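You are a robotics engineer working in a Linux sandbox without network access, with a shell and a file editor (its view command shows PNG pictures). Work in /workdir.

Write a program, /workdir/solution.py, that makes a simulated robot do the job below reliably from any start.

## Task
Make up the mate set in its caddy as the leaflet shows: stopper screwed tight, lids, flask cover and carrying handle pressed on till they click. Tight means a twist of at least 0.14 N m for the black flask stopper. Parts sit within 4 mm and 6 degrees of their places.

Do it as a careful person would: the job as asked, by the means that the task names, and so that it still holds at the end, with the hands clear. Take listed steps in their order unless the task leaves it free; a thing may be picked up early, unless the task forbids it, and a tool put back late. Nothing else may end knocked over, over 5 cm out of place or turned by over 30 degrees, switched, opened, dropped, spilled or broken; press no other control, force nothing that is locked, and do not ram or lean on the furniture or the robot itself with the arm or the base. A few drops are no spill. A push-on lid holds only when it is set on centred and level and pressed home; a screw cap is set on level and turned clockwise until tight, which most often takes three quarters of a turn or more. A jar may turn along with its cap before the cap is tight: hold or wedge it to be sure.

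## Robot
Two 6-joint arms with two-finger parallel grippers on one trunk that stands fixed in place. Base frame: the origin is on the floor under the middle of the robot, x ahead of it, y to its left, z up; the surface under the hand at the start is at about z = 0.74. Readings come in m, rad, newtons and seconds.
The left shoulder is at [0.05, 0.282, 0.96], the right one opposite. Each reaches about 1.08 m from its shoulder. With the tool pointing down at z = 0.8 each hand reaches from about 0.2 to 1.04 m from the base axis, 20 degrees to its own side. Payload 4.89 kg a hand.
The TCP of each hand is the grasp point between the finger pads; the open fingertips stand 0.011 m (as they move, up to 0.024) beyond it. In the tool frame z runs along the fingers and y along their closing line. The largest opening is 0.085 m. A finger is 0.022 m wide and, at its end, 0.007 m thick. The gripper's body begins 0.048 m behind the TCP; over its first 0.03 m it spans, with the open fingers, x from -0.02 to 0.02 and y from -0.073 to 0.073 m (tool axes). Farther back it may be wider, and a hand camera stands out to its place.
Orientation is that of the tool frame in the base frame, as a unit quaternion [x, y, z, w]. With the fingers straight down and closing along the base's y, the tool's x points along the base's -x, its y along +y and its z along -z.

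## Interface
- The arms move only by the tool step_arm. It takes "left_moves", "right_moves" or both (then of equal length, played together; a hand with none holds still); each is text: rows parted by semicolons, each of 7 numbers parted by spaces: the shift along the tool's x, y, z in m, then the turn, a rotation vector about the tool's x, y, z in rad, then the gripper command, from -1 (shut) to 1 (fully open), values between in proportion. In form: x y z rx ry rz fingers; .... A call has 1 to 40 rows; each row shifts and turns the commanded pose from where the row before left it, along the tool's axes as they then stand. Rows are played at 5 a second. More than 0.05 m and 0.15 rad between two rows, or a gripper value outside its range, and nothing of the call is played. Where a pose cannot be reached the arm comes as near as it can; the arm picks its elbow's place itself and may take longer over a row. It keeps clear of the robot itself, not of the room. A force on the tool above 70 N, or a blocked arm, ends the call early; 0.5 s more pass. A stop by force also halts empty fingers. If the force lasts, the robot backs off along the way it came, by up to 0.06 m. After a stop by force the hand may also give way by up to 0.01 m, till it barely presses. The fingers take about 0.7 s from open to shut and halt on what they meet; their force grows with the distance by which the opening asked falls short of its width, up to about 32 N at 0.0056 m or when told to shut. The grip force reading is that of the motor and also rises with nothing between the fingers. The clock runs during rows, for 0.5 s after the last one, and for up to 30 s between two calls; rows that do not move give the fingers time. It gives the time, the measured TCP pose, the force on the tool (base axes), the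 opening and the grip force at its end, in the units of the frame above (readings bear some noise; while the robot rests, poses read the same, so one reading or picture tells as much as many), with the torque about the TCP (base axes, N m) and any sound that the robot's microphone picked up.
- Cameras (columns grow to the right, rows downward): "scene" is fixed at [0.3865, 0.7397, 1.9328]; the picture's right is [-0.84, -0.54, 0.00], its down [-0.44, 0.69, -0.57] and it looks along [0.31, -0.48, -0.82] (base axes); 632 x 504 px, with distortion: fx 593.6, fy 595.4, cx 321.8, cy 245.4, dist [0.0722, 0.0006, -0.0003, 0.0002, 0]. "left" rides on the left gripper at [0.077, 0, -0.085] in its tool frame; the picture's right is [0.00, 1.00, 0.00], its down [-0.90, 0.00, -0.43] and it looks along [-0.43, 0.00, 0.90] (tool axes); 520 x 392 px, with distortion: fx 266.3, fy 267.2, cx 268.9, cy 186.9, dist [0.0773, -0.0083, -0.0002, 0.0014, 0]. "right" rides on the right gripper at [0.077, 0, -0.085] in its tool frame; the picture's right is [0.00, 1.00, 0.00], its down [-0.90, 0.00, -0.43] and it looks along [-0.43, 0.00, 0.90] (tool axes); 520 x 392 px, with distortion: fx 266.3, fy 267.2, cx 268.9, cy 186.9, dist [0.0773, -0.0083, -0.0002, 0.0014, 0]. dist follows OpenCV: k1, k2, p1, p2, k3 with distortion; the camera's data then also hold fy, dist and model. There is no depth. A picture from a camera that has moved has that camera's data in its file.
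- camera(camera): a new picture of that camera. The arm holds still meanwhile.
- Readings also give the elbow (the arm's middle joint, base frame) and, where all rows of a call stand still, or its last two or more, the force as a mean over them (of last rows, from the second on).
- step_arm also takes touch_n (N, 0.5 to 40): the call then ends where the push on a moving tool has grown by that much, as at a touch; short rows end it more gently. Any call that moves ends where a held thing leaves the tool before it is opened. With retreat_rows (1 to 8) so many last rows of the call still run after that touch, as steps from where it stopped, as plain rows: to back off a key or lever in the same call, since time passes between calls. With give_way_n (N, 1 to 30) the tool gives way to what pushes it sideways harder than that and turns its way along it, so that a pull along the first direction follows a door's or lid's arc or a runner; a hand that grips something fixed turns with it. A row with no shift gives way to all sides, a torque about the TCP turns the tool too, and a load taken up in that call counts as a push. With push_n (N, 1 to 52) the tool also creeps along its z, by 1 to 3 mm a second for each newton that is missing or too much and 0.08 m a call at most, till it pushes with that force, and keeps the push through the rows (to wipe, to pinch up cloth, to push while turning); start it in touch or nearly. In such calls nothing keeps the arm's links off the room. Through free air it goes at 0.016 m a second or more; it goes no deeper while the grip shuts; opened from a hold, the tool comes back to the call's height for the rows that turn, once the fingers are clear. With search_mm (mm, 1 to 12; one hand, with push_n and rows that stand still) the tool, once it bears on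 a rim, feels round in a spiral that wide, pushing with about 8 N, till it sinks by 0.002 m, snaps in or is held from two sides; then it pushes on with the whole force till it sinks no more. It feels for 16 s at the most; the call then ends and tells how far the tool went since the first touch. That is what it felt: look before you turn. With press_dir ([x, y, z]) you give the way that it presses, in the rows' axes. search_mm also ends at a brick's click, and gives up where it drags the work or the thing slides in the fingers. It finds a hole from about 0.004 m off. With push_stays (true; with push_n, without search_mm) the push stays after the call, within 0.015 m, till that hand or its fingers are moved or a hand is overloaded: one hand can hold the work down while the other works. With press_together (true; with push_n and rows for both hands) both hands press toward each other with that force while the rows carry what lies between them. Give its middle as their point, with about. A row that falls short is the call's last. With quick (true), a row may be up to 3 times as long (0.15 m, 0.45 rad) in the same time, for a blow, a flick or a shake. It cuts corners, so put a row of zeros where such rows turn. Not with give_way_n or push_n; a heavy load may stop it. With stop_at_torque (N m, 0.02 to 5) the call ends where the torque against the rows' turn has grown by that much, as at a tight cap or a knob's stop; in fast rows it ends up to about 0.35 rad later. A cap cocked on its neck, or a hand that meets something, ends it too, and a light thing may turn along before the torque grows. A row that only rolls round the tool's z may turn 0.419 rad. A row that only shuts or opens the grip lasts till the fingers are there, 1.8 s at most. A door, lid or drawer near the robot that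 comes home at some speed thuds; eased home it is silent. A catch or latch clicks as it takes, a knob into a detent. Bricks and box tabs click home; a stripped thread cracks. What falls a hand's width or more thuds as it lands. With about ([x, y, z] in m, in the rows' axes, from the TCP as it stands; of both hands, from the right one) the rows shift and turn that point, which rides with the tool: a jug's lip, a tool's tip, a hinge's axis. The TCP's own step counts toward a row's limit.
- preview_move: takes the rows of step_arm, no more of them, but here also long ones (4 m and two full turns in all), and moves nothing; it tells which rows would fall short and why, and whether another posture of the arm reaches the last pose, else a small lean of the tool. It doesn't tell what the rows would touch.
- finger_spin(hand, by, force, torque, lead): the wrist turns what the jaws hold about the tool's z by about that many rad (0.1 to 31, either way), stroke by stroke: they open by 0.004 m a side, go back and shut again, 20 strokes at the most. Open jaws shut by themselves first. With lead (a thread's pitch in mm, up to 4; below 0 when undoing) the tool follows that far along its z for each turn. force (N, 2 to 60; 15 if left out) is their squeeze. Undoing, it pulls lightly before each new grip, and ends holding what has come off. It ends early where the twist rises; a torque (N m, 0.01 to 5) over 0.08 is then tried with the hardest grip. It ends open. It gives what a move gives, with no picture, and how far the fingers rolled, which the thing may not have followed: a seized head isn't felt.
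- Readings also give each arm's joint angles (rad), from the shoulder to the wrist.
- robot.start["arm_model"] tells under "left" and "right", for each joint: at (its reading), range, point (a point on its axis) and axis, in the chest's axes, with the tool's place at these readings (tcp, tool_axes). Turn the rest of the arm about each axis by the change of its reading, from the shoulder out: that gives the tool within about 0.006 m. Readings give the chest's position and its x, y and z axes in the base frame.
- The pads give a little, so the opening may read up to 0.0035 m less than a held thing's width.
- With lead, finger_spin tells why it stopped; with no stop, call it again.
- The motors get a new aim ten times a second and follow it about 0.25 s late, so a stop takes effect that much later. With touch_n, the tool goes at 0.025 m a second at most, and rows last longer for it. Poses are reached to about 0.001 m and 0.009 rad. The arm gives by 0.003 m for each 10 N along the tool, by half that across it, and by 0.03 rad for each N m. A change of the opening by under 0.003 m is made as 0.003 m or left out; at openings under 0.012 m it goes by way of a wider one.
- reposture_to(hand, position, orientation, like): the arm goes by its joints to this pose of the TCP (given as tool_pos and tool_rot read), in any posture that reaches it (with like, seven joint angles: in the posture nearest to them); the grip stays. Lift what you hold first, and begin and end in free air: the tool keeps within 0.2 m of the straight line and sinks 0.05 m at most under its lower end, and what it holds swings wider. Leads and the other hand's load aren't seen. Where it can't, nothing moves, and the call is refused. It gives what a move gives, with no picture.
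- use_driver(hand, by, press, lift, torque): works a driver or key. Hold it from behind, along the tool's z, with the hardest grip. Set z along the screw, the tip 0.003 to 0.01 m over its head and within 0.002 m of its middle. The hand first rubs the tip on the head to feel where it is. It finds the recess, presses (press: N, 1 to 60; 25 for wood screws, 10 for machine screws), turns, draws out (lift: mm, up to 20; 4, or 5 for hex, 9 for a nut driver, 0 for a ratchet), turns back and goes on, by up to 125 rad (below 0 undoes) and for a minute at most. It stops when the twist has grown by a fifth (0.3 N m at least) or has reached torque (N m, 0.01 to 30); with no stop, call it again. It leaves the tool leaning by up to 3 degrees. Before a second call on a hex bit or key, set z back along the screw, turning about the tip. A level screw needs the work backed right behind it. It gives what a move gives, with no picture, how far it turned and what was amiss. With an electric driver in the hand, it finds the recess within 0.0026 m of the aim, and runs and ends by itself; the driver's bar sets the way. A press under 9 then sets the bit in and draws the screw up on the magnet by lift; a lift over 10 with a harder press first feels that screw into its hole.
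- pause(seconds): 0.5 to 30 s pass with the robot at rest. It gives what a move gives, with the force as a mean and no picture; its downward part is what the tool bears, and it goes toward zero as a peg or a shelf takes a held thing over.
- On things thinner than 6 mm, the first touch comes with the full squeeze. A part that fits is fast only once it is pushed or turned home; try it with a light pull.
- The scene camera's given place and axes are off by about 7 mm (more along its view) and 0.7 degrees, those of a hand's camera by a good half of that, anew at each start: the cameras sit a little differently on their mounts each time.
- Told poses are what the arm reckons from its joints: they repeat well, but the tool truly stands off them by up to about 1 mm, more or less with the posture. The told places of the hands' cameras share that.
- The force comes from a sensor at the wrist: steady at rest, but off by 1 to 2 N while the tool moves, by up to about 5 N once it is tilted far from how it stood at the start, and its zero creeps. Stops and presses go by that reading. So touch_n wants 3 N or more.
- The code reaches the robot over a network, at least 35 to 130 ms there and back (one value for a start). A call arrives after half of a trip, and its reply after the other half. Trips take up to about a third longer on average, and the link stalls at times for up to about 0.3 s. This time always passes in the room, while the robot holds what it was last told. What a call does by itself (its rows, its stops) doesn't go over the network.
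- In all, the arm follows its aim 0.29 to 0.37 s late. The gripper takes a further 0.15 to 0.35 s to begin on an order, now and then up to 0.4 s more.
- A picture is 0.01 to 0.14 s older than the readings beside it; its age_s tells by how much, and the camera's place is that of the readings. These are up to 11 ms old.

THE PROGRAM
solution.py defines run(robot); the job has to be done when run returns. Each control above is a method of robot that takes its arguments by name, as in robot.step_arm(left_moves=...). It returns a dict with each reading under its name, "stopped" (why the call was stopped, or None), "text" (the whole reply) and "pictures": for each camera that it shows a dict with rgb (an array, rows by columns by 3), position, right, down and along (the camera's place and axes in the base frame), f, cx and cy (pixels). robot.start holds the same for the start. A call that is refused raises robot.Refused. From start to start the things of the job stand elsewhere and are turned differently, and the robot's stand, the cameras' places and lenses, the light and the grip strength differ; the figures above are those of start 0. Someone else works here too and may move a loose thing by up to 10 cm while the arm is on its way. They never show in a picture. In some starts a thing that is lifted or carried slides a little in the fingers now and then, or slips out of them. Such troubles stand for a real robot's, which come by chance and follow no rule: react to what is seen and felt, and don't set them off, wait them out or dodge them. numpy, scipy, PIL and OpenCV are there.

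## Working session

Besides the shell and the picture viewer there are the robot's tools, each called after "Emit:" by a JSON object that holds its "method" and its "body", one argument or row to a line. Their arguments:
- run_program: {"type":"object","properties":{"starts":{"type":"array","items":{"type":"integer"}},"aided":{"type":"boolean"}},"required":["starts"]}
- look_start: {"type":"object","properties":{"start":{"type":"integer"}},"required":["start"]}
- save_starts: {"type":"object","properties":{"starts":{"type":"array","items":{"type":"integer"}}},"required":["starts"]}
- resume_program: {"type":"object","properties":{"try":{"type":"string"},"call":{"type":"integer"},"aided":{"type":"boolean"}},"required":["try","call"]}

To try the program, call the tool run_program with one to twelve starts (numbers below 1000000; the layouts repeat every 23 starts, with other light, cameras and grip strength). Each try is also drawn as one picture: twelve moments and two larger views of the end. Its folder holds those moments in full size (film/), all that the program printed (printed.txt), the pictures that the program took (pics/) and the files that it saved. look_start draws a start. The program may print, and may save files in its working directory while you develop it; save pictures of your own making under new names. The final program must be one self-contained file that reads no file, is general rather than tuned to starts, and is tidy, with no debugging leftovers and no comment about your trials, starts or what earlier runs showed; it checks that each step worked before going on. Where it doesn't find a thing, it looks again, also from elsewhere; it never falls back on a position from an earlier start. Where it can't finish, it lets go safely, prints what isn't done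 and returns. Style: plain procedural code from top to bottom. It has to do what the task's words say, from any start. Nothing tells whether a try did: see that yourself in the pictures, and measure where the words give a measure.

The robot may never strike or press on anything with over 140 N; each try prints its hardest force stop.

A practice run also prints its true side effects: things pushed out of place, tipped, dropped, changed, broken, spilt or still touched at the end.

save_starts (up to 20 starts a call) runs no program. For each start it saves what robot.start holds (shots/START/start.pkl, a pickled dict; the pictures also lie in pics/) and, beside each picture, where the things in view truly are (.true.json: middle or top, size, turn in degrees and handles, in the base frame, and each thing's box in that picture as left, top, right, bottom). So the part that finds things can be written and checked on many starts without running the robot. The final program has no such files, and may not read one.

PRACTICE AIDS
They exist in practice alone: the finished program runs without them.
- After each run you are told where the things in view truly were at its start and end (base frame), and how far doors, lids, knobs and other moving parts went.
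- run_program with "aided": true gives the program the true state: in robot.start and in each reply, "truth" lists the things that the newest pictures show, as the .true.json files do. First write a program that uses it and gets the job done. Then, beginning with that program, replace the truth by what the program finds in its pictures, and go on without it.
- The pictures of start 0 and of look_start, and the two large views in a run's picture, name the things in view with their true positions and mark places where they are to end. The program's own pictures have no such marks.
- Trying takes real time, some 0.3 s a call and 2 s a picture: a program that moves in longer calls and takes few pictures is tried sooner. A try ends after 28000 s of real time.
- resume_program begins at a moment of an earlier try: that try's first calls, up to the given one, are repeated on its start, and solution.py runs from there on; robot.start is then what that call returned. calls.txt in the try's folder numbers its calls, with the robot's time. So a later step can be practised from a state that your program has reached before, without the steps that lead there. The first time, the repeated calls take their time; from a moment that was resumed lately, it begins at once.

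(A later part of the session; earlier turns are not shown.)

```bash
cd /workdir/dev; cat p5_see.py p6_find.py
```

```text
# ---------------------------------------------------------------- pictures

def make_view(hand, picture):
    """A picture with everything that is needed to draw the models into it."""
    u, _, v = np.linalg.svd(np.column_stack([picture['right'], picture['down'], picture['along']]))
    view = dict(hand=hand, focus=np.array([picture['f'], picture['fy']]), middle=np.array([picture['cx'], picture['cy']]),
                bend=picture['dist'], image=cv2.GaussianBlur(picture['rgb'].astype(np.float32), (0, 0), 0.6))
    view = taken_from(view, pose(picture['position'], u @ v) @ inverse(CAMERA))
    view['glare'] = view['image'][..., 0] > 244
    view['image'] *= 160 / table_colour(view)
    return view


def taken_from(view, tool):
    """The view with its hand, fingers and load at that tool pose."""
    arm = arms[view['hand']]
    balls = gripper_balls(arm['width'])
    balls = balls[balls[:, 3] < 0.015]
    return dict(view, tool=tool, width=arm['width'], balls=np.c_[apply(tool, balls[:, :3]), balls[:, 3]],
                loads={a['held']: (tool if a is arm else a['at']) @ a['hold'] for a in arms.values() if a['held']})


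def table_colour(view):
    """The colour in which the table top shows; it is the white balance of the picture."""
    points = table_grid(0.012)
    points = points[(points[:, 0] < 1.02) & (np.abs(points[:, 1] - 0.08) < 0.42)] + Z * world['table'][2, 3]
    samples = value_at(view['image'], pixels(view, apply(inverse(camera_of(view)), points[in_sight(view, points, {})])))
    samples = samples[(np.abs(samples / (samples[:, 1:2] + 1) - [1, 1, 0.95]) < 0.11).all(1) & (samples[:, 1] > 60)]
    if len(samples) > 40:
        arms[view['hand']]['white'] = np.median(samples, axis=0)
    return arms[view['hand']]['white']


def table_grid(step):
    return np.stack(np.meshgrid(np.arange(0.61, 1.17, step), np.arange(-0.62, 0.8, step), 0), -1).reshape(-1, 3)


def camera_of(view):
    return view['tool'] @ arms[view['hand']]['camera']


def pixels(view, points):
    """Where points, given in the camera's axes, lie in the picture."""
    depth = np.maximum(points[..., 2], 0.01)
    x, y = points[..., 0] / depth, points[..., 1] / depth
    r = np.minimum(x * x + y * y, 3)
    k1, k2, p1, p2 = view['bend'][:4]
    gain = 1 + r * (k1 + k2 * r) + 2 * (p1 * y + p2 * x)
    return np.stack([x * gain + p2 * r, y * gain + p1 * r], -1) * view['focus'] + view['middle']


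def in_frame(view, spots):
    height, width = view['image'].shape[:2]
    return (spots[..., 0] > 4) & (spots[..., 1] > 4) & (spots[..., 0] < width - 5) & (spots[..., 1] < height - 20)


def in_sight(view, points, things):
    """Which points of the room the view shows, with the fingers and the things (name: pose) in the way."""
    camera = camera_of(view)
    eye, local = camera[:3, 3], apply(inverse(camera), points)
    seen = in_frame(view, pixels(view, local)) & (local[:, 2] > 0.03)
    which = np.flatnonzero(seen)
    if not len(which):
        return seen
    far = np.linalg.norm(points[which] - eye, axis=1, keepdims=True)
    rays = (points[which] - eye) / far

    def passes(middles, radii):
        ahead = rays @ (middles - eye).T
        along = np.minimum(np.maximum(ahead, 0), far)
        return along * (along - 2 * ahead) < radii ** 2 - dot(middles - eye, middles - eye)

    free = ~passes(view['balls'][:, :3], view['balls'][:, 3] + 0.0015).any(1)
    solid = [(MODELS[name], T) for name, T in things.items() if 'kind' in MODELS[name]]
    close = passes(np.array([apply(T, m['centre']) for m, T in solid]).reshape(-1, 3), np.array([m['reach'] for m, _ in solid]))
    for k in np.flatnonzero(close.any(0)):
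        near, back = np.flatnonzero(free & close[:, k]), inverse(solid[k][1])
        free[near] = ~hidden(solid[k][0], apply(back, points[which[near]]), apply(back, eye), -0.0003)
    seen[which] = free
    return seen


def edge_marks(view, m, T, things):
    """The visible edge points of a model: where they are in the room and the picture, and the edges' normals there."""
    camera = camera_of(view)
    points, ways, real = outline(m, apply(inverse(T), camera[:3, 3]))
    if things is not None:
        real &= in_sight(view, apply(T, points), things)
    points, ways = points[real], ways[real]
    local = apply(inverse(camera) @ T, points)
    spots = pixels(view, local)
    ahead = pixels(view, apply(inverse(camera) @ T, points + ways * 1e-4)) - spots
    length = np.linalg.norm(ahead, axis=1)
    keep = length * local[:, 2] / view['focus'][0] > 0.25e-4
    return apply(T, points[keep]), spots[keep], ahead[keep, ::-1] * [1, -1] / length[keep, None]


def nearest_edges(view, spots, normals, span):
    """How far along its normal each spot lies from an edge of the picture, and how clear that edge is (0 to 1)."""
    if not len(spots):
        return np.zeros(0), np.zeros(0)
    ticks = np.arange(-span - 1, span + 1.01, 0.5)
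    across = spots[:, None] + normals[:, None] * ticks[:, None]
    profile = 0
    for shift in (-1.5, 0, 1.5):
        grid = (across + normals[:, None, ::-1] * [-shift, shift]).astype(np.float32)
        profile = profile + cv2.remap(view['image'], grid, None, cv2.INTER_LINEAR, borderMode=cv2.BORDER_REPLICATE) / 3
    slope = np.linalg.norm(profile[:, 2:] - profile[:, :-2], axis=2)
    before, here, after = slope[:, :-2], slope[:, 1:-1], slope[:, 2:]
    merit = ((here >= after) & (here > before)) * np.sqrt(here) * np.exp(-0.5 * (ticks[2:-2] / span) ** 2)
    best = np.arange(len(spots)), merit.argmax(1)
    a, b, c = before[best], here[best], after[best]
    offsets = ticks[2:-2][best[1]] + np.clip(0.25 * (a - c) / np.minimum(a - 2 * b + c, -1e-6), -0.25, 0.25)
    return offsets, (merit[best] > 0) * b * b / (b * b + 100)


def pads_model(width):
    """The edges of the finger pads, which stand at known places in every picture of a hand."""
    tip, half, edges = fingertip(width) / MM, width / 2 / MM, []
    for s in BOTH:
        edges += [line([x, s * (half + y), tip - 35], [x, s * (half + y), tip - 6], 3)
                  for x, y in ((11.2, 1.5), (11.2, 6.6), (-10.5, -0.1))]
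        edges.append(line([11.2, s * (half + 2.3), tip - 38.5], [11.2, s * (half + 6), tip - 38.5], 1))
        edges.append(line([-5, s * half, tip - 1.4], [5, s * half, tip - 1.4], 2))
    return model(edges=edges)


def fit(views, priors, spans=(6, 3, 2), mounts=()):
    """Moves things till their edges meet those of the pictures, and returns their poses.

    priors gives for each name a pose, the axes in which it may be off, and by how much (three shifts, three turns).
    The camera mounts of the hands in mounts are corrected along with them.
    """
    names = list(priors) + list(mounts)
    frames = {name: pose(apply(T, MODELS[name]['centre']), axes[:3, :3]) for name, (T, axes, _) in priors.items()}
    stiffness = np.concatenate([priors[name][2] for name in priors] + [MOUNT_PLAY] * len(mounts)) ** -2.0
    state = np.concatenate([np.zeros(6)] * len(priors) + [difference(CAMERA, arms[hand]['camera']) for hand in mounts]).reshape(-1, 6)

    def poses():
        return {name: F @ nudge(state[k]) @ inverse(F) @ priors[name][0] for k, (name, F) in enumerate(frames.items())}

    for span in spans:
        rows, misses, weights, now = [], [], [], poses()
        for view in views:
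            camera, calibrating = camera_of(view), view['hand'] in mounts
            marks = {name: edge_marks(view, MODELS[name], T, {**world, **view['loads'], **now}) for name, T in now.items()}
            if calibrating:
                marks['pads'] = edge_marks(view, pads_model(view['width']), view['tool'], None)
            for name, (points, spots, normals) in marks.items():
                offsets, clear = nearest_edges(view, spots, normals, span)
                local = apply(inverse(camera), points)
                pull = np.c_[normals, -dot(normals, local[:, :2]) / local[:, 2]] * view['focus'][0] / local[:, 2:]
                row = np.zeros((len(points), len(names), 6))
                if name in frames:
                    own = pull @ camera[:3, :3].T @ frames[name][:3, :3]
                    row[:, names.index(name)] = np.c_[own, np.cross(apply(inverse(frames[name]), points) - state[names.index(name), :3], own)]
                if calibrating:
                    row[:, names.index(view['hand'])] = -np.c_[pull, np.cross(local, pull)]
                rows.append(row.reshape(len(points), 6 * len(names)))
                misses.append(offsets)
                weights.append(clear)
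        rows, misses, weights = np.vstack(rows), np.concatenate(misses), np.concatenate(weights)
        step = np.zeros(state.size)
        for width in (1, 0.6, 0.4, 0.3, 0.3):
            weighted = rows.T * weights / (1 + ((misses - rows @ step) / (span * width)) ** 2) ** 2
            step = np.linalg.solve(weighted @ rows + np.diag(stiffness), weighted @ misses - stiffness * state.ravel())
        state += step.reshape(-1, 6)
        for hand in mounts:
            arms[hand]['camera'] = CAMERA @ nudge(state[names.index(hand)])
    return poses()


PALETTE = [   # as in COLOURS: log brightness, log red / green and log blue / green against the table, and their play
    (-0.05, 0.0, 0.0, 0.25, 0.022, 0.025), (-0.05, 0.22, -0.29, 0.25, 0.05, 0.055), (-0.8, 0.44, -0.33, 0.38, 0.08, 0.14),
    (-0.85, -0.2, 0.29, 0.3, 0.1, 0.1), (-0.6, -0.26, -0.52, 0.4, 0.1, 0.17), (-0.5, 0.95, -0.08, 0.5, 0.2, 0.14),
    (-0.3, 0.29, -1.15, 0.2, 0.06, 0.35), (0.33, 0.05, 0.02, 0.15, 0.04, 0.04), (-1.0, 0.08, 0.0, 0.38, 0.05, 0.05),
    (-0.25, 0.14, -0.12, 0.3, 0.06, 0.09), (-1.4, 0.3, -0.12, 0.3, 0.09, 0.07)]
MOUNT_PLAY = np.array([0.005, 0.005, 0.005, 0.012, 0.012, 0.012])
FLAT = np.array([0.02, 0.02, 0.0003, 0.001, 0.001, 0.2])
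FREE = np.array([0.01, 0.01, 0.01, 0.3, 0.3, 0.3])


def value_at(chart, spots):
    spots = np.rint(spots).astype(int)
    return chart[np.clip(spots[..., 1], 0, chart.shape[0] - 1), np.clip(spots[..., 0], 0, chart.shape[1] - 1)]


def as_bytes(layers):
    return np.dstack([np.clip(layer * 255 + 0.5, 1, 255).astype(np.uint8) for layer in layers])


def shades(view):
    """For each pixel, how well it suits each of the colours (1 to 255; 0 on the fingers)."""
    if 'shades' not in view:
        r, g, b = np.moveaxis(np.log((view['image'] + 1) / 160), 2, 0)
        warmth = np.where(view['glare'], np.maximum(r - g, 0.8 * (g - b)), r - g)
        features = np.log(view['image'].mean(2) / 160 + 0.01), warmth, b - g
        odds = []
        for shade in PALETTE:
            off = sum(((value - mean) / play) ** 2 for value, mean, play in zip(features, shade[:3], shade[3:]))
            odds.append((1 + off / 4) ** -4 / float(np.sqrt(np.prod(shade[3:]))))
        share = dict(zip(COLOURS, odds / (sum(odds) + 0.002)))
        share['steel'], share['white'] = share['steel'] + share['white'], share['white'] + share['steel'] / 3
        share['dark'], share['brown'] = share['dark'] + share['brown'] + share['black'], share['brown'] + share['dark']
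        view['shades'] = as_bytes(list(share.values()))
        local = apply(inverse(camera_of(view)), view['balls'][:, :3])
        sizes = view['balls'][:, 3] / np.maximum(local[:, 2], 0.01) * view['focus'][0]
        fingers = np.zeros(r.shape, np.uint8)
        for spot, size in zip(np.rint(pixels(view, local)).astype(int).tolist(), sizes):
            cv2.circle(fingers, spot, int(size * 1.1 + 4), 1, -1)
        view['shades'][fingers > 0] = 0
    return view['shades']


def ridges(view, blur):
    """For eight directions of the normal, how clear an edge there is near each pixel."""
    if ('ridges', blur) not in view:
        gx, gy = (cv2.Sobel(view['image'], cv2.CV_32F, *d) / 8 for d in ((1, 0), (0, 1)))
        xx, xy, yy = (np.einsum('ijk,ijk->ij', a, b) for a, b in ((gx, gx), (gx, gy), (gy, gy)))
        clear, normal = (xx + yy) / (xx + yy + 100), np.arctan2(2 * xy, xx - yy)
        layers = [cv2.GaussianBlur(clear * np.exp(4.3 * (np.cos(normal - float(a)) - 1)), (0, 0), blur) for a in circle(8)]
        view['ridges', blur] = as_bytes([layer * blur / 1.2 for layer in layers])
    return view['ridges', blur]


def ridge_support(view, spots, normals, blur):
    layer = np.rint(np.arctan2(normals[:, 1], normals[:, 0]) * 8 / np.pi).astype(int) % 8
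    chart = ridges(view, blur)
    x, y = (np.clip(np.rint(spots[..., k]).astype(int), 0, chart.shape[1 - k] - 1) for k in (0, 1))
    return chart[y, x, layer] / 255


def find_mount(hand, views):
    """Finds from the finger pads where the camera sits on the hand."""
    arms[hand]['camera'] = CAMERA
    ticks = np.arange(-14, 14.1, 1) * MM
    shifts = np.stack(np.meshgrid(ticks, ticks, ticks[::2]), -1).reshape(-1, 3)
    support = 0
    for view in views:
        points, _, normals = edge_marks(view, pads_model(view['width']), view['tool'], None)
        local = apply(inverse(camera_of(view)), points[::2])
        support = support + ridge_support(view, pixels(view, local - shifts[:, None]), normals[::2], 1.5).mean(1)
    arms[hand]['camera'] = CAMERA @ pose(shifts[support.argmax()])
    fit(views, {}, (3, 2, 2), [hand])


# ---------------------------------------------------------------- finding things

def skin_marks(view, m, T, things):
    """The visible skin points of a model in the room, their colours, and how squarely the camera sees them."""
    points = apply(T, m['skin'])
    rays = camera_of(view)[:3, 3] - points
    square = dot(m['normals'] @ T[:3, :3].T, rays) / np.linalg.norm(rays, axis=1) - 0.15
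    front = np.flatnonzero(square > 0)
    front = front[in_sight(view, points[front], things)]
    return points[front], m['colours'][front], square[front]


def suits(view, points, colours):
    chart, spots = shades(view), np.rint(pixels(view, apply(inverse(camera_of(view)), points))).astype(int)
    match = chart[np.clip(spots[..., 1], 0, chart.shape[0] - 1), np.clip(spots[..., 0], 0, chart.shape[1] - 1), colours] / 255
    return np.where(colours == COLOURS.index('steel'), 0.45 + 0.4 * match, match)


def judge(views, name, T):
    """How well the pictures bear out a thing at that pose.

    Gives the number of its edge points in sight, the share of them that lie on an edge, the share of its skin that
    has the right colour, and the evidence of both together.
    """
    m, edges, matches, weights, ways = MODELS[name], [[]], [[]], [[]], [np.zeros((0, 2))]
    for view in views:
        things = {**world, **view['loads'], name: T}
        _, spots, normals = edge_marks(view, m, T, things)
        apart = np.unique(spots // 3 @ [1, 1000], return_index=True)[1]
        camera, spots, normals = camera_of(view), spots[apart], normals[apart]
        blur = np.clip(0.25 / np.linalg.norm(apply(T, m['centre']) - camera[:3, 3]), 0.9, 1.6) + 0.5 * (m['kind'] == 'board')
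        offsets, clear = nearest_edges(view, spots, normals, 2 if blur < 1.2 else 3)
        edges.append(clear * np.exp(-0.5 * (offsets / blur) ** 2))
        ways.append(normals @ camera[:2, :2].T)
        points, colours, square = skin_marks(view, m, T, things)
        matches.append(suits(view, points, colours))
        weights.append(square)
    edges, matches, weights, ways = map(np.concatenate, (edges, matches, weights, ways))
    facing_each = (ways @ np.array([compass(a)[:2] for a in circle(12) / 2]).T) ** 4
    return dict(count=len(edges), edges=edges.sum() / (len(edges) + 1), colour=(matches @ weights + 1) / (weights.sum() + 2),
                weakest=((edges @ facing_each + 0.5) / (facing_each.sum(0) + 1)).min(),
                evidence=(edges - 0.35).sum() + 1.5 * (matches - 0.5) @ weights)


def ground(points):
    """The height of the table or of the board on it under each point."""
    heights = np.full(points.shape[:-1], world['table'][2, 3])
    for name in ('left board', 'right board'):
        if name in world:
            local = apply(inverse(world[name]), points)
            heights[(np.abs(local[..., :2]) < MODELS[name]['halves'][0, :2]).all(-1)] = world[name][2, 3]
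    return heights


def settle(m, R, point, places):
    """Poses of a model, turned by R, that rest on the ground with that point of the model over each of the places."""
    hull = (m['hull'] - point) @ R[:3, :3].T
    feet = hull[hull[:, 2] < hull[:, 2].min() + 0.012]
    feet = np.vstack([feet[::len(feet) // 40 + 1], feet[feet[:, 2].argmin()]])
    poses = np.tile(R, (len(places), 1, 1))
    poses[:, :3, 3] = places - R[:3, :3] @ point
    poses[:, 2, 3] += (ground(places[:, None] + feet) - places[:, None, 2] - feet[:, 2]).max(1)
    return poses


def attitudes(m):
    """The ways in which a thing of this kind may stand or lie."""
    def around(count, tilt, span=2 * np.pi):
        return [turn(Z * (a - np.pi) * span / 2 / np.pi) @ turn(tilt) for a in circle(count)]

    if m['kind'] == 'board':
        return around(18, Z * 0, np.pi / 2)
    if m['kind'] == 'leaflet':
        return around(12, Y * 0.52, np.pi / 3)
    if m['kind'] == 'caddy':
        return around(48, Z * 0)
    if m['kind'] == 'plate':
        return around(8, Y * np.pi / 2, np.pi / 2) + around(12, Z * 0, np.pi)
    if m['kind'] == 'arch':
        return around(60, X * np.pi / 2)
    lying = around(int(np.clip(m['reach'] / 0.0025, 12, 36)), Y * np.pi / 2)
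    if m['size'] < 0.01:
        return lying
    return [np.eye(4), turn(X * np.pi)] + around(5, Y * 0.33) + (around(8, Y * 1.05) if m['reach'] < 0.04 else []) + lying


def likely_places(name, views, count):
    """Places on the table at which several views show a patch of the thing's colour."""
    m, places = MODELS[name], table_grid(0.006)
    if m['kind'] == 'leaflet':
        return [np.array([1.16, y, ground(places[:1])[0] + 0.1]) for y in np.arange(-0.3, 0.45, 0.1)]
    places[:, 2] = ground(places) + min(m['size'], 0.025)
    votes, voters = np.zeros((2, len(places)))
    for view in views:
        camera = camera_of(view)
        size = m['size'] * view['focus'][0] / (camera[2, 3] - world['table'][2, 3])
        chart = shades(view)[..., COLOURS.index(m['colour'])] / 255
        inner, outer = (cv2.blur(chart, (int(size * k) | 1,) * 2) for k in (1.4, 4))
        backdrop = cv2.blur(shades(view)[..., :2].sum(2) / 255, (int(size * 4) | 1,) * 2)
        spots = pixels(view, apply(inverse(camera), places))
        seen = in_frame(view, spots) & (value_at(shades(view)[..., 0], spots) > 0)
        votes += seen * value_at((inner - 0.8 * outer) * (0.25 + backdrop), spots)
        voters += seen
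    votes /= voters + 1
    for known, T in world.items():
        if known != name and MODELS[known].get('kind') != 'board' and known != 'table':
            which = np.flatnonzero(votes > 0.02)
            votes[which[distance(MODELS[known], apply(inverse(T), places[which])) < 0.01]] = 0
    found = []
    while len(found) < count and votes.max() > 0.02:
        peak = place = places[votes.argmax()]
        for _ in range(4):
            weights = (np.linalg.norm(places - place, axis=1) < 0.8 * min(m['reach'], 0.15)) * (votes > 0.4 * votes.max())
            place = weights @ places / weights.sum()
        found.append(place)
        for spent in (peak, place):
            votes[np.linalg.norm(places - spent, axis=1) < max(0.04, 0.7 * m['reach'])] = 0
    return found


def best_views(views, point, count):
    """The views that show that point, the nearest first."""
    showing = [view for view in views if in_sight(view, point[None] + Z * 0.02, {})[0]]
    return sorted(showing, key=lambda view: np.linalg.norm(camera_of(view)[:3, 3] - point))[:count]


def patch_of(m):
    """The skin points that have a model's main colour."""
    return m['skin'][m['colours'] == COLOURS.index(m['colour'])]


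def rough_poses(name, views, place):
    """Tries the thing in every attitude round a place; returns the best pose for each attitude, the best first."""
    m = MODELS[name]
    patch = patch_of(m)
    anchor = patch.mean(0)
    span = np.clip(0.5 * np.linalg.norm(patch - anchor, axis=1).max(), 0.02, 0.06)
    ticks = np.linspace(-span, span, 2 * int(np.clip(span / 0.0039, 4, 9)) + 1)
    places = place + np.stack(np.meshgrid(ticks, ticks, 0), -1).reshape(-1, 3)
    trials = []
    for R in attitudes(m):
        poses = settle(m, R, anchor, places)
        if m['kind'] == 'board':
            poses[:, 2, 3] = world['table'][2, 3] + 0.011
        T, scores = poses[len(poses) // 2], np.zeros(len(poses))
        shifts = poses[:, None, :3, 3] - T[:3, 3]
        for view in views:
            points, _, normals = edge_marks(view, m, T, {name: T})
            skip = len(points) // 50 + 1
            spots = pixels(view, apply(inverse(camera_of(view)), points[::skip] + shifts))
            blur = 2 + (span > 0.05) + 2 * (np.linalg.norm(camera_of(view)[:3, 3] - place) < 0.3)
            scores += (ridge_support(view, spots, normals[::skip], int(blur)) - 0.25).sum(1) * skip
            points, colours, square = skin_marks(view, m, T, {name: T})
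            skip = len(points) // 40 + 1
            scores += (suits(view, points[::skip] + shifts, colours[::skip]) - 0.5) @ square[::skip] * skip
        trials.append((scores.max(), poses[scores.argmax()]))
    return [T for _, T in sorted(trials, key=lambda trial: -trial[0])]


def headroom(name, T):
    """How far each point of a thing stands over the ground."""
    points = apply(T, MODELS[name]['hull'])
    return points[:, 2] - ground(points)


def refine(name, views, T, spans):
    """The pose near T that suits the views best without sinking into the ground."""
    if MODELS[name]['kind'] in ('board', 'caddy', 'leaflet'):
        return fit(views, {name: (T, STILL, FLAT)}, spans)[name]
    T = fit(views, {name: (T, STILL, FREE)}, spans)[name]
    for _ in range(2):
        depth = world['table'][2, 3] - apply(T, MODELS[name]['hull'])[:, 2].min()
        depth = max(depth, -np.percentile(headroom(name, T), 3))
        if depth > 0.001:
            T = fit(views, {name: (pose(Z * depth) @ T, STILL, FREE * [1, 1, 0.001, 1, 1, 1])}, (3, 2))[name]
    return T


def convincing(verdict):
    return verdict['count'] > 12 and verdict['edges'] > 0.4 and verdict['colour'] > 0.45


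def plausible(name, T):
    """Whether a thing could rest there: on something, and not deep in anything."""
    m = MODELS[name]
    if m['kind'] == 'board':
        return True
    points, lowest = apply(T, m['hull']), np.percentile(headroom(name, T), 1)
    gaps = {known: distance(MODELS[known], apply(inverse(U), points)) for known, U in world.items()
            if known not in (name, 'table', 'beyond')}
    touches = min([lowest] + [gap.min() for gap in gaps.values()]) < 0.006
    if name in ('stopper', *POURERS):
        gaps.pop(STEPS[name][0], None)
    return lowest > -0.006 and touches and not any(
        (gap < -0.002).mean() > 0.4 or (m['size'] > 0.01 and np.median(gap) < 0.001) for gap in gaps.values())


def findings(name, views, poses, spans):
    """Those of the poses that hold up when they are refined, each with its evidence and the verdict on it."""
    found = []
    for T in poses:
        T = refine(name, views, T, spans)
        verdict = judge(views, name, T)
        if convincing(verdict) and plausible(name, T):
            found.append(dict(verdict, evidence=verdict['evidence'] / len(views), pose=T))
    return found


def adopt_best(name, found):
    if found:
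        world[name] = max(found, key=lambda finding: finding['evidence'])['pose']
    return bool(found)


def search(name, views, guesses=()):
    """Looks for a thing in the views, first at the guesses and then everywhere. Notes its pose if it is found."""
    m, found = MODELS[name], []
    for guess in guesses:
        near = best_views(views, apply(guess, m['centre']), 4)
        found += findings(name, near, [guess], (5, 3, 2, 2)) if near else []
    for place in [] if found else likely_places(name, views, 5):
        near, spans = best_views(views, place, 4), (9, 6, 3, 2) if m['reach'] > 0.1 else (5, 3, 2, 2)
        found += findings(name, near, rough_poses(name, near, place)[:4], spans) if near else []
        if any(finding['weakest'] > 0.6 for finding in found):
            break
    return adopt_best(name, found)
```

```bash
cd /workdir/dev; cat p7_track.py p8_plan.py
```

```text
# ---------------------------------------------------------------- keeping track of the room

SURVEYS = [   # for the left hand: x, y, yaw, lean and opening
    [(0.72, 0.33, 0, 0, 0.085), (0.84, 0.33, 0, 0.2, 0.085), (0.80, 0.42, 1.4, 0, 0.06), (0.78, 0.30, -1.57, 0, 0.03),
     (0.72, 0.05, -1.3, 0.1, 0.085), (0.78, 0.20, 2.4, 0, 0.085)],
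    [(0.62, 0.45, 0.5, 0, 0.085), (0.80, 0.55, 0.5, 0.2, 0.085), (0.88, 0.40, -0.5, 0.3, 0.06), (0.88, 0.15, 0.6, 0.2, 0.03),
     (0.80, 0.05, -0.3, 0.2, 0.085), (0.64, 0.10, 0, 0, 0.085), (0.70, 0.30, -2.2, 0, 0.085)]]
RACKS = {'divider 1': ('left board', 10, -75), 'divider 2': ('left board', 55, -75), 'divider 3': ('left board', 100, -75),
         'straw': ('left board', 110, 20), 'brush': ('left board', 110, 80), 'handle': ('right board', 0, -100)}
FIXTURES = ('left board', 'right board', 'leaflet')
LOOSE = ('caddy', 'handle', *DIVIDERS, 'straw', 'brush', 'flask', 'mate', 'green tin', 'red tin', 'green lid', 'red lid',
         'stopper', *POURERS, 'cover')
RESTING = np.array([0.006, 0.006, 0.0005, 0.02, 0.02, 0.05])
STANDING = np.array([0.006, 0.006, 0.0003, 0.002, 0.002, 0.05])
GRIPPED = np.array([0.004, 0.0002, 0.002, 0.003, 0.06, 0.003])
NEAR, FAR = (3, 2, 2), (12, 8, 5, 3, 2)     # how many pixels off an edge is looked for, round by round

packed = {}     # name: what it is packed on, and its place there
done = set()    # the parts that are home and fast, and the caddy once it stands at its working place


def look(robot, hand):
    """Takes a picture with a hand's camera, whose place also tells the tool's pose more finely than the readings."""
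    arm = arms[hand]
    view = arm['view'] = make_view(hand, robot.camera(camera=hand)['pictures'][hand])
    arm['offset'] = 0.7 * arm['offset'] + 0.3 * (view['tool'][:3, 3] - arm['told'][:3, 3])
    arm['at'] = view['tool']
    return view


def park(robot, hand):
    """Takes a hand out of the other's way; with a load it stays over the table."""
    goal = facing([0.72 if arms[hand]['held'] else 0.5, 0.5 * arms[hand]['side'], 1.1], 0)
    while arms[hand]['held'] and goal[2, 3] < 1.25 and clearance(hand, goal[None], arms[hand]['width'], load_of(hand))[0] < 0.02:
        goal[2, 3] += 0.03
    if np.linalg.norm(arms[hand]['at'][:3, 3] - goal[:3, 3]) > 0.02:
        travel(robot, hand, goal)


def survey(robot, number):
    """Pictures of the whole table from each hand that is free."""
    views = []
    for hand in HANDS:
        if not arms[hand]['held']:
            park(robot, other(hand))
            for x, y, yaw, lean, width in SURVEYS[number % 2]:
                goal = facing([x, 0.06 + y * arms[hand]['side'], 1.09], yaw * arms[hand]['side'], lean)
                if clearance(hand, goal[None], WIDEST)[0] > 0.01:
                    arms[hand]['grip'] = 2 * width / WIDEST - 1
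                    travel(robot, hand, goal)
                    views.append(look(robot, hand))
    return views


def calibrate(views):
    """Corrects the camera mounts and the poses of all things together."""
    poses = {name: levelled(name, T) if name in LOOSE else T for name, T in world.items() if name in LOOSE + FIXTURES[:2]}
    priors = {name: (T, STILL, play_of(name, T)) for name, T in poses.items()}
    world.update(fit(views, priors, (5, 3, 2, 2), HANDS))


def play_of(name, T):
    """How far a thing that rests at that pose may be off."""
    return STANDING if name in packed or abs(T[2, 2]) > 1 - 1e-9 or abs(T[2, 2]) < 1e-9 else RESTING


def levelled(name, T):
    """The pose, made exact if the thing is packed or seems to stand or lie on level ground."""
    m = MODELS[name]
    if name in packed:
        seat = world[packed[name][0]] @ packed[name][1]
        return pose(np.r_[T[:2, 3], seat[2, 3]], seat[:3, :3]) if m['kind'] == 'round' else seat
    up = unit(T[2, :3] * (np.abs(T[2, :3]) > 0.12))
    level = T @ pose(m['centre']) @ swing(up, T[2, :3]) @ pose(-m['centre'])
    points = apply(level, m['hull'])
    under = ground(points[points[:, 2] < points[:, 2].min() + 0.006])
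    gap = points[:, 2].min() - under[0]
    return pose(-Z * gap) @ level if abs(up[2]) in (0, 1) and np.ptp(under) == 0 and abs(gap) < 0.006 else T


def usual_poses(name):
    """Where a thing would be in its rack, and in its seat."""
    places = [(RACKS[name][0], (*RACKS[name][1:], 0))] if name in RACKS else []
    places += [STEPS[name][:2]] if name in STEPS and done else []
    return [world[host] @ pose(np.array(at) * MM) for host, at in places if host in world]


def missing():
    return [name for name in FIXTURES + LOOSE if name not in world and name not in [arm['held'] for arm in arms.values()]]


def find_missing(views, names):
    for name in missing():
        if name in names and search(name, views, usual_poses(name)) and name in LOOSE:
            world[name] = levelled(name, world[name])
        if name == 'right board' and name in world:
            world['beyond'] = world[name]


def learn_room(robot):
    """The first survey: finds the cameras' mounts and everything on the table."""
    world['table'] = world['unseen'] = pose(Z * 0.74)
    for hand in HANDS:
        glide(robot, hand, raised(hand, arms[hand]['at'], 1.09))
    views = []
    for number in range(2):
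        views += survey(robot, number)
        for hand in HANDS if number == 0 else ():
            find_mount(hand, [view for view in views if view['hand'] == hand][1:4])
        unseen = world.pop('unseen')
        for names in (FIXTURES + ('caddy',), FIXTURES + LOOSE):
            find_missing(views, names)
            calibrate(views)
        dev_report(views)  # DEV
        if not missing():
            return
        world['unseen'] = unseen
    del world['unseen']


def move_in_mind(name, T):
    """Notes a new pose of a thing, and with the caddy that of everything in it."""
    change = T @ inverse(world[name])
    for moved in [name] + (list(packed) if name == 'caddy' else []):
        world[moved] = change @ world[moved]


def fitted(name, views, T, axes, play, spans):
    """The verdict on the pose near T that the views show, with that pose."""
    T = fit(views, {name: (T, axes, play)}, spans)[name]
    verdict = judge(views, name, T)
    return dict(verdict, pose=T, merit=verdict['edges'] + verdict['weakest'])


def borne_out(verdict):
    """Enough for a thing that is expected at that very place, even in shade."""
    return verdict['count'] > 12 and verdict['edges'] > 0.4 and verdict['edges'] + verdict['colour'] > 0.88


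def confirm(name, views):
    """Corrects a thing's pose from the views; tells whether it is still there. A far fit must beat a near one clearly."""
    T = levelled(name, world[name])
    near, far = (fitted(name, views, T, STILL, play_of(name, T), spans) for spans in (NEAR, FAR))
    best = far if far['merit'] > near['merit'] + 0.15 else near
    dev_verdict('far' if best is far else 'near', name, T, best['pose'], best)  # DEV
    if borne_out(best):
        move_in_mind(name, best['pose'])
    return borne_out(best)


def expect(name, views):
    if not confirm(name, views):
        raise Trouble('the %s is not where it should be' % name)


def confirm_load(hand, view):
    """Corrects the pose of the held thing in the fingers, in which it may have slid or swung."""
    arm, tool = arms[hand], view['tool']
    name = arm['held']
    trials = [fitted(name, [view], tool @ pose(Z * slide * MM) @ arm['hold'], tool, GRIPPED, spans)
              for slide, spans in ((0, NEAR), (0, FAR), (3, NEAR), (6, NEAR), (9, NEAR), (12, FAR))]
    changes = [difference(tool, trial['pose'] @ inverse(arm['hold'])) for trial in trials]
    best = trials[np.argmax([trial['merit'] - np.abs(change) @ [50, 0, 5, 0, 1, 0] for trial, change in zip(trials, changes)])]
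    dev_verdict('load', name, tool @ arm['hold'], best['pose'], best, tool)  # DEV
    dev_held(hand, best['pose'])  # DEV
    if not borne_out(best):
        raise Trouble('the %s does not sit in the fingers as it was taken' % name)
    arm['hold'], view['loads'][name] = inverse(tool) @ best['pose'], best['pose']


def look_again(robot, number):
    """A new survey after a mishap: what is no longer where it was is looked for."""
    views = survey(robot, number)
    for name in [name for name in FIXTURES[:2] + LOOSE if name in world]:
        near = best_views(views, apply(world[name], MODELS[name]['centre']), 4)
        if name in packed:
            verdict, laden = judge(near, name, world[name]), name in [host for host, _ in packed.values()]
            dev_verdict('packed', name, world[name], world[name], verdict)  # DEV
            if verdict['count'] > 40 and verdict['edges'] < 0.25 and verdict['colour'] < 0.4 and not laden:
                del packed[name], world[name]
                done.discard(name)
        elif near and not confirm(name, near):
            before = {gone: world.pop(gone) for gone in [name] + (list(packed) if name == 'caddy' else [])}
            if name in FIXTURES + ('caddy',):
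                now = world[name] if search(name, views) else before[name]
                world.update(before)
                move_in_mind(name, now)
    find_missing(views, FIXTURES + LOOSE)
    dev_report(views)  # DEV


def inspect(robot, name):
    """Looks closely at a thing from three sides, to tell how it stands or lies."""
    m, T = MODELS[name], world[name]
    middle = apply(T, m['centre'])
    hand = min(HANDS, key=lambda hand: np.linalg.norm(arms[hand]['base'] - middle))
    park(robot, other(hand))
    set_fingers(robot, hand, WIDEST)
    tools = np.array([facing(middle, yaw, lean) @ pose(-Z * (0.09 + m['reach'])) for yaw in circle(12) for lean in (0, 0.35, 0.7)])
    tools = tools[clearance(hand, tools, WIDEST) > 0.025]
    others = {known: U for known, U in world.items() if known != name}
    shares = np.array([in_sight(taken_from(arms[hand]['view'], U), apply(T, m['hull'][::4]), others).mean() for U in tools])
    eyes, views = (tools @ CAMERA)[:, :3, 3], []
    merits = shares ** 3 * (eyes[:, 2] - middle[2])
    for _ in range(min(3, len(tools))):
        k = merits.argmax()
        travel(robot, hand, tools[k])
        views.append(look(robot, hand))
        merits = merits * np.minimum(np.linalg.norm(eyes - eyes[k], axis=1), 0.2)
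    poses = [T] + rough_poses(name, views, apply(T, patch_of(m).mean(0)))[:6] if views else []
    if not adopt_best(name, findings(name, views, poses, (9, 6, 3, 2, 2))):
        del world[name]
        raise Trouble('the %s is not where it should be' % name)
    world[name] = levelled(name, world[name])
    dev_verdict('inspect', name, T, world[name], judge(views, name, world[name]))  # DEV
    dev_rest(name)  # DEV


# ---------------------------------------------------------------- choosing grips

STANDOFF = 0.07     # the hand comes to a grip, and leaves it, from this far back along its fingers
LIFT = 0.06         # and lifts a thing off, and lowers it, from this high up
WAY_IN = [(0, STANDOFF * k) for k in (0, 0.25, 0.55, 1)] + [(up, STANDOFF) for up in (0.025, 0.05, 0.08, 0.12)]
ENDWISE = pose([0, 0, 0.038]) @ turn(X * np.pi / 2)
ROUND_BAR = [pose(Z * 0.204) @ turn(X * a) @ pose(-Z * 0.204) for a in (-1.57, -0.8, 0.8, 1.57)]
GRIPS = {   # width; height on the axis that the pads hold, its distance from their tips and from their middle (mm); cost; axes
    'flask': [(55.2, 112, 16, 0, 0), (55.2, 85, 12, 0, 0.2), (55.2, 100, 6, 0, 0.5), (55.2, 50, 8, 0, 0.9)],
    'mate': [(56.4, 68, 16, 0, 0), (56.4, 70, 6, 4, 0.3), (55.2, 45, 8, 0, 0.6)],
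    'stopper': [(40, 22, 6, 0, 0), (40, 21, 4, 5, 0.2), (40, 22, 10, 0, 0.3), (28, 7, 5, 4, 0.6)],
    'cover': [(55.2, 24, 15, 0, 0), (55.2, 26, 6, 4, 0.3)],
    'straw': [(6.6, 132, 14, 0, 0), (6.6, 100, 2.1, 0, 0.5)],
    'brush': [(11.6, 105, 14, 0, 0), (11.6, 95, 4, 0, 0.5)],
    'handle': [(19.8, 204, 13, 0, 0), (19.8, 204, 7, 0, 0.3), *[(19.8, 204, 6, 0, 1, site) for site in ROUND_BAR]],
    'caddy': [(9, 36, 12, 0, 0, flat(0, 0.0355 * s, 0, yaw)) for s in BOTH for yaw in (0, np.pi)],
    **dict.fromkeys(('green tin', 'red tin'), [(55.2, 56, 13, 0, 0), (55.2, 56, 6, 4, 0.3), (55.2, 40, 8, 0, 0.6),
                                               (55.2, 22, 5, 0, 0.9), (76, 10, 6, 0, 2.5, ENDWISE)]),
    **dict.fromkeys(('green lid', 'red lid'), [(56.8, 22, 14, 0, 0), (56.8, 24, 6, 4, 0.3)]),
    **dict.fromkeys(DIVIDERS, [(68.6, 56, 12, 0, 0), (68.6, 57, 4, 5, 0.3), (68.6, 54, 1.9, 6, 0.6),
                               (6, 54, 14, 0, 0.7, turn(Z * np.pi / 2))]),
    **dict.fromkeys(POURERS, [(17.6, 19, 6.5, 0, 0), (17.6, 18, 4, 6, 0.2), (48.8, 9.5, 4, 0, 0.8)])}


def grips_for(name, steepest):
    """Tool poses in a thing's axes, each with the width there and a cost, the cheapest first."""
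    grips = []
    for (width, height, depth, aside, cost, *site), degrees in itertools.product(GRIPS[name], range(-150, 151, 5)):
        pitch = np.radians(degrees)
        pads = pose([-np.sign(pitch) * aside * MM, 0, depth * MM - fingertip(width * MM)])
        G = (site[0] if site else STILL) @ facing(Z * height * MM, 0, pitch) @ pads
        if angle(G[:3, 2], -Z) < np.radians(steepest + 1) and (cost < 1 or abs(degrees) <= 40):
            grips.append((G, width * MM, cost + abs(pitch) + 0.1 * (pitch > 0)))
    return sorted(grips, key=lambda grip: grip[2])


def twins(name, T):
    """The poses in which a thing looks the same as at T."""
    count = {'round': 96, 'caddy': 1}.get(MODELS[name]['kind'], 2)
    return np.array([T @ turn(Z * a) for a in circle(count)])


def ease_of(q):
    """How far the joints are from their limits."""
    return np.minimum(np.minimum(q - LOWEST, HIGHEST - q).min(-1), 0.5) - 0.05 * np.abs(q[..., 5])


def least_room(hand, tools, shifts, width, things):
    """For each tool pose, the least room at those shifts (up, and back along the fingers) from it that the arm reaches."""
    if not len(tools):
        return np.zeros(0)
    poses = np.concatenate([pose(Z * up) @ tools @ pose(-Z * back) for up, back in shifts])
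    room = np.where(reaches(hand, poses), clearance(hand, poses, width, None, things), 0.04)
    return room.reshape(len(shifts), -1).min(0)


def best_stance(hand, name, T, G, width):
    """How the hand best stands at grip G of a thing at T: its merit, the room it has, its pose and its opening."""
    tools = twins(name, T) @ G
    tools = tools[reaches(hand, tools) & reaches(hand, tools @ pose(-Z * STANDOFF)) & reaches(hand, pose(Z * LIFT) @ tools)]
    tools = tools[::len(tools) // 25 + 1]
    others = {known: U for known, U in world.items() if known != name and not (name == 'caddy' and known in packed)}
    best, shut = (-1, -1, None, None), np.full(len(tools), 0.04)
    for shifts in ([(0, 0)], [(0.03, 0), (0.07, 0)], [(0.05, 0), (0.1, 0), (0.13, 0), (0.17, 0)]):
        shut = np.minimum(shut, least_room(hand, tools, shifts, width, others))
        tools, shut = tools[shut > 0], shut[shut > 0]
    for spare in (0.024, 0.014, 0.007) if len(tools) else ():
        opening = min(width + spare, WIDEST)
        room = least_room(hand, tools, WAY_IN, opening, {**others, name: T})
        merit = np.minimum(room, 0.01) + 0.5 * np.minimum(shut, 0.01) + 0.004 * ease_of(joints(hand, tools))
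        k = merit.argmax()
        if merit[k] > best[0]:
            best = (merit[k], min(room[k], shut[k]), tools[k], opening)
        if best[1] > 0.008:
            break
    return best


def plan_move(name, start, goals, steepest):
    """The best way to take a thing at start and leave it at the first of the goals that can be served; or None."""
    grips = grips_for(name, steepest)
    taking = functools.lru_cache(None)(lambda k, hand: best_stance(hand, name, start, *grips[k][:2]))
    for goal in goals:
        best = None
        for (k, (G, width, cost)), hand in itertools.product(enumerate(grips), HANDS):
            if best and best['merit'] > 0.012 - 0.006 * cost:
                break
            take = taking(k, hand)
            leave = best_stance(hand, name, goal, G, width) if take[1] > 0.001 else take
            merit = min(take[0], leave[0]) + 0.1 * max(take[0], leave[0]) - 0.006 * cost
            if min(take[1], leave[1]) > 0.001 and (not best or merit > best['merit']):
                best = dict(merit=merit, hand=hand, name=name, width=width, take=inverse(start) @ take[2], opening=take[3],
                            grip=G, goal=goal)
                best.update(leave=leave[2] @ inverse(G), parting=leave[3], room=(take[1], leave[1]))  # DEV
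        if best:
            return best


def caddy_places(now):
    """Poses for the caddy at which the hands reach their parts' places; with room round it and off the edge at first."""
    m, places = MODELS['caddy'], []
    others = {name: T for name, T in world.items() if name not in ['table', 'caddy', *packed]}
    for x, y, k in np.ndindex(9, 31, 10):
        T = flat(0.69 + 0.01 * x, 0.01 * y - 0.12, world['table'][2, 3], (k // 5 - 0.5) * np.pi + (k % 5 - 2) * 0.15)
        points = apply(T, m['edges'][::5, :3])
        far = max(np.linalg.norm(apply(T, [-X * end, X * end])[:, :2] - arms[hand]['base'][:2], axis=1).max()
                  for hand, end in zip(HANDS, (0.102, 0.07)))
        if points[:, 0].min() > 0.635 and far < 0.9:
            cost = 3 * max(far - 0.86, 0) - min(T[0, 3], 0.74) + 0.01 * abs(k % 5 - 2) + 0.004 * abs(difference(now, T)[5])
            places.append((cost, T, points))
    gaps = gap_to_things(np.array([points for _, _, points in places]), np.zeros(len(places[0][2])), others)
    merits = [np.minimum(gap, 0.03) * 4 - cost for gap, (cost, _, _) in zip(gaps, places)]
    return [places[k][1] for k in np.argsort(merits)[::-1] if gaps[k] > 0.008][:8]


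def free_poses(name, R, near, count):
    """Poses in which a thing, turned by R, rests on level ground within easy reach and with room round it; the best first."""
    m, places = MODELS[name], table_grid(0.015)
    right, left = sorted(world.get(board, STILL)[1, 3] for board in FIXTURES[:2])
    places = places[(places[:, 0] > 0.67) & (places[:, 0] < 0.95) & (places[:, 1] > right - 0.06) & (places[:, 1] < left + 0.1)]
    poses = settle(m, R, m['centre'], places)
    points = m['hull'][::len(m['hull']) // 60 + 1] @ R[:3, :3].T + poses[:, None, :3, 3]
    under = ground(np.concatenate([points + compass(a) * 0.008 for a in circle(4)], 1))
    others = {known: T for known, T in world.items() if known not in (name, 'table')}
    marks = np.vstack([apply(T, MODELS[known]['hull']) for known, T in others.items()])
    marks = marks[marks[:, 2] > ground(marks) + 0.003]
    room = cKDTree(marks[:, :2]).query(points[..., :2])[0].min(1)
    out = np.min([np.linalg.norm(places[:, :2] - arm['base'][:2], axis=1) for arm in arms.values()], axis=0)
    merit = np.minimum(room, 0.06) - 0.04 * np.linalg.norm((places - near)[:, :2], axis=1) - np.maximum(out - 0.83, 0)
    merit[(np.ptp(under, axis=1) > 0) | (room < 0.01) | (points[..., 0].min(1) < 0.63)] = -np.inf
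    found = []
    while len(found) < count and np.isfinite(merit.max()):
        found.append(poses[merit.argmax()])
        merit[np.linalg.norm(places - places[merit.argmax()], axis=1) < 0.06] = -np.inf
    return found


def resting_poses(name, now):
    """Poses in which a thing can be left: upright, or else lying with its top towards the robot; at need from 0.012 m up."""
    if name == 'caddy':
        return caddy_places(now)
    poses = [] if name in RACKS else free_poses(name, STILL, now[:3, 3], 6)
    for a in (0, -0.7, 0.7, -1.57, 1.57):
        R = turn(Z * (a - np.pi / 2)) @ turn(X * np.pi / 2) if name == 'handle' else turn(Z * a) @ turn(-Y * np.pi / 2)
        poses += free_poses(name, R, now[:3, 3], 3)
    return poses + [pose(Z * 0.012) @ T for T in poses if T[2, 2] < 0.5]


def plan_aside(name):
    return plan_move(name, world[name], resting_poses(name, world[name]), 150)


def plan_fetch(name):
    """The move that takes a part to its place (it is marked as direct), or else one that leaves it handier; or None."""
    goals = caddy_places(world[name]) if name == 'caddy' else [seat_of(name)]
    for steepest in [45 if name == 'caddy' else STEPS[name][4]] + [90] * (name in RACKS):
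        plan = plan_move(name, world[name], goals, steepest)
        if plan:
            return dict(plan, direct=True)
    return plan_aside(name)


def plan_clearing(name):
    """A move that takes away a loose thing which keeps the hands from a part; or None."""
    hull, lifted = apply(world[name], MODELS[name]['hull']), {}
    loose = [known for known in LOOSE[1:] if known in world and known != name and known not in packed]
    loose.sort(key=lambda known: distance(MODELS[known], apply(inverse(world[known]), hull)).min() + 0.15 * (known in RACKS))
    for known in loose:
        lifted[known] = world.pop(known)
        if plan_fetch(name):
            world.update(lifted)
            return plan_aside(known)
    world.update(lifted)


def plan_screwing():
    """Which hand holds the flask, its pose, and the poses through which the other hand can turn the stopper."""
    flask, best = world['flask'], (0, None, None, None)
    tops = np.array([facing(flask[:3, 3] + Z * (0.147 + fingertip(0.04)), yaw) for yaw in circle(24)])
    others = {name: T for name, T in world.items() if name not in ('flask', 'stopper')}
    for helper in HANDS:
        worker = other(helper)
        turns = tops[np.argsort(-arms[worker]['side'] * joints(worker, tops)[:, 5])]
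        free, balls = clearance(worker, turns, 0.056, None, others) > 0.008, arm_balls(worker, turns, 0.056, None)
        grips = [facing(Z * height, 0, lean) for height in (0.093, 0.1) for lean in (1.4, 1.3)]
        for tool in np.concatenate([twins('flask', flask)[::4] @ G for G in grips]) if free.any() else ():
            room = clearance(helper, tool @ np.array([pose(-Z * STANDOFF * k) for k in (0, 0.3, 0.6, 1.2)]), 0.075, None, world).min()
            if room > 0.003:
                apart = gap_to_arm(*balls, helper, tool, 0.055)
                clear = np.flatnonzero(free & (apart > 0.018))
                stroke = max(np.split(clear, np.flatnonzero(np.diff(clear) > 1) + 1), key=len)[1:16]
                merit = min(room, 0.008) + 0.0005 * len(stroke) + 0.004 * ease_of(joints(helper, tool)) + 0.3 * np.median(apart)
                if len(stroke) > 4 and merit > best[0]:
                    best = (merit, helper, tool, turns[stroke])
    if not best[1]:
        raise Trouble('there is no way to hold the flask and turn its stopper')
    return best[1:]
```

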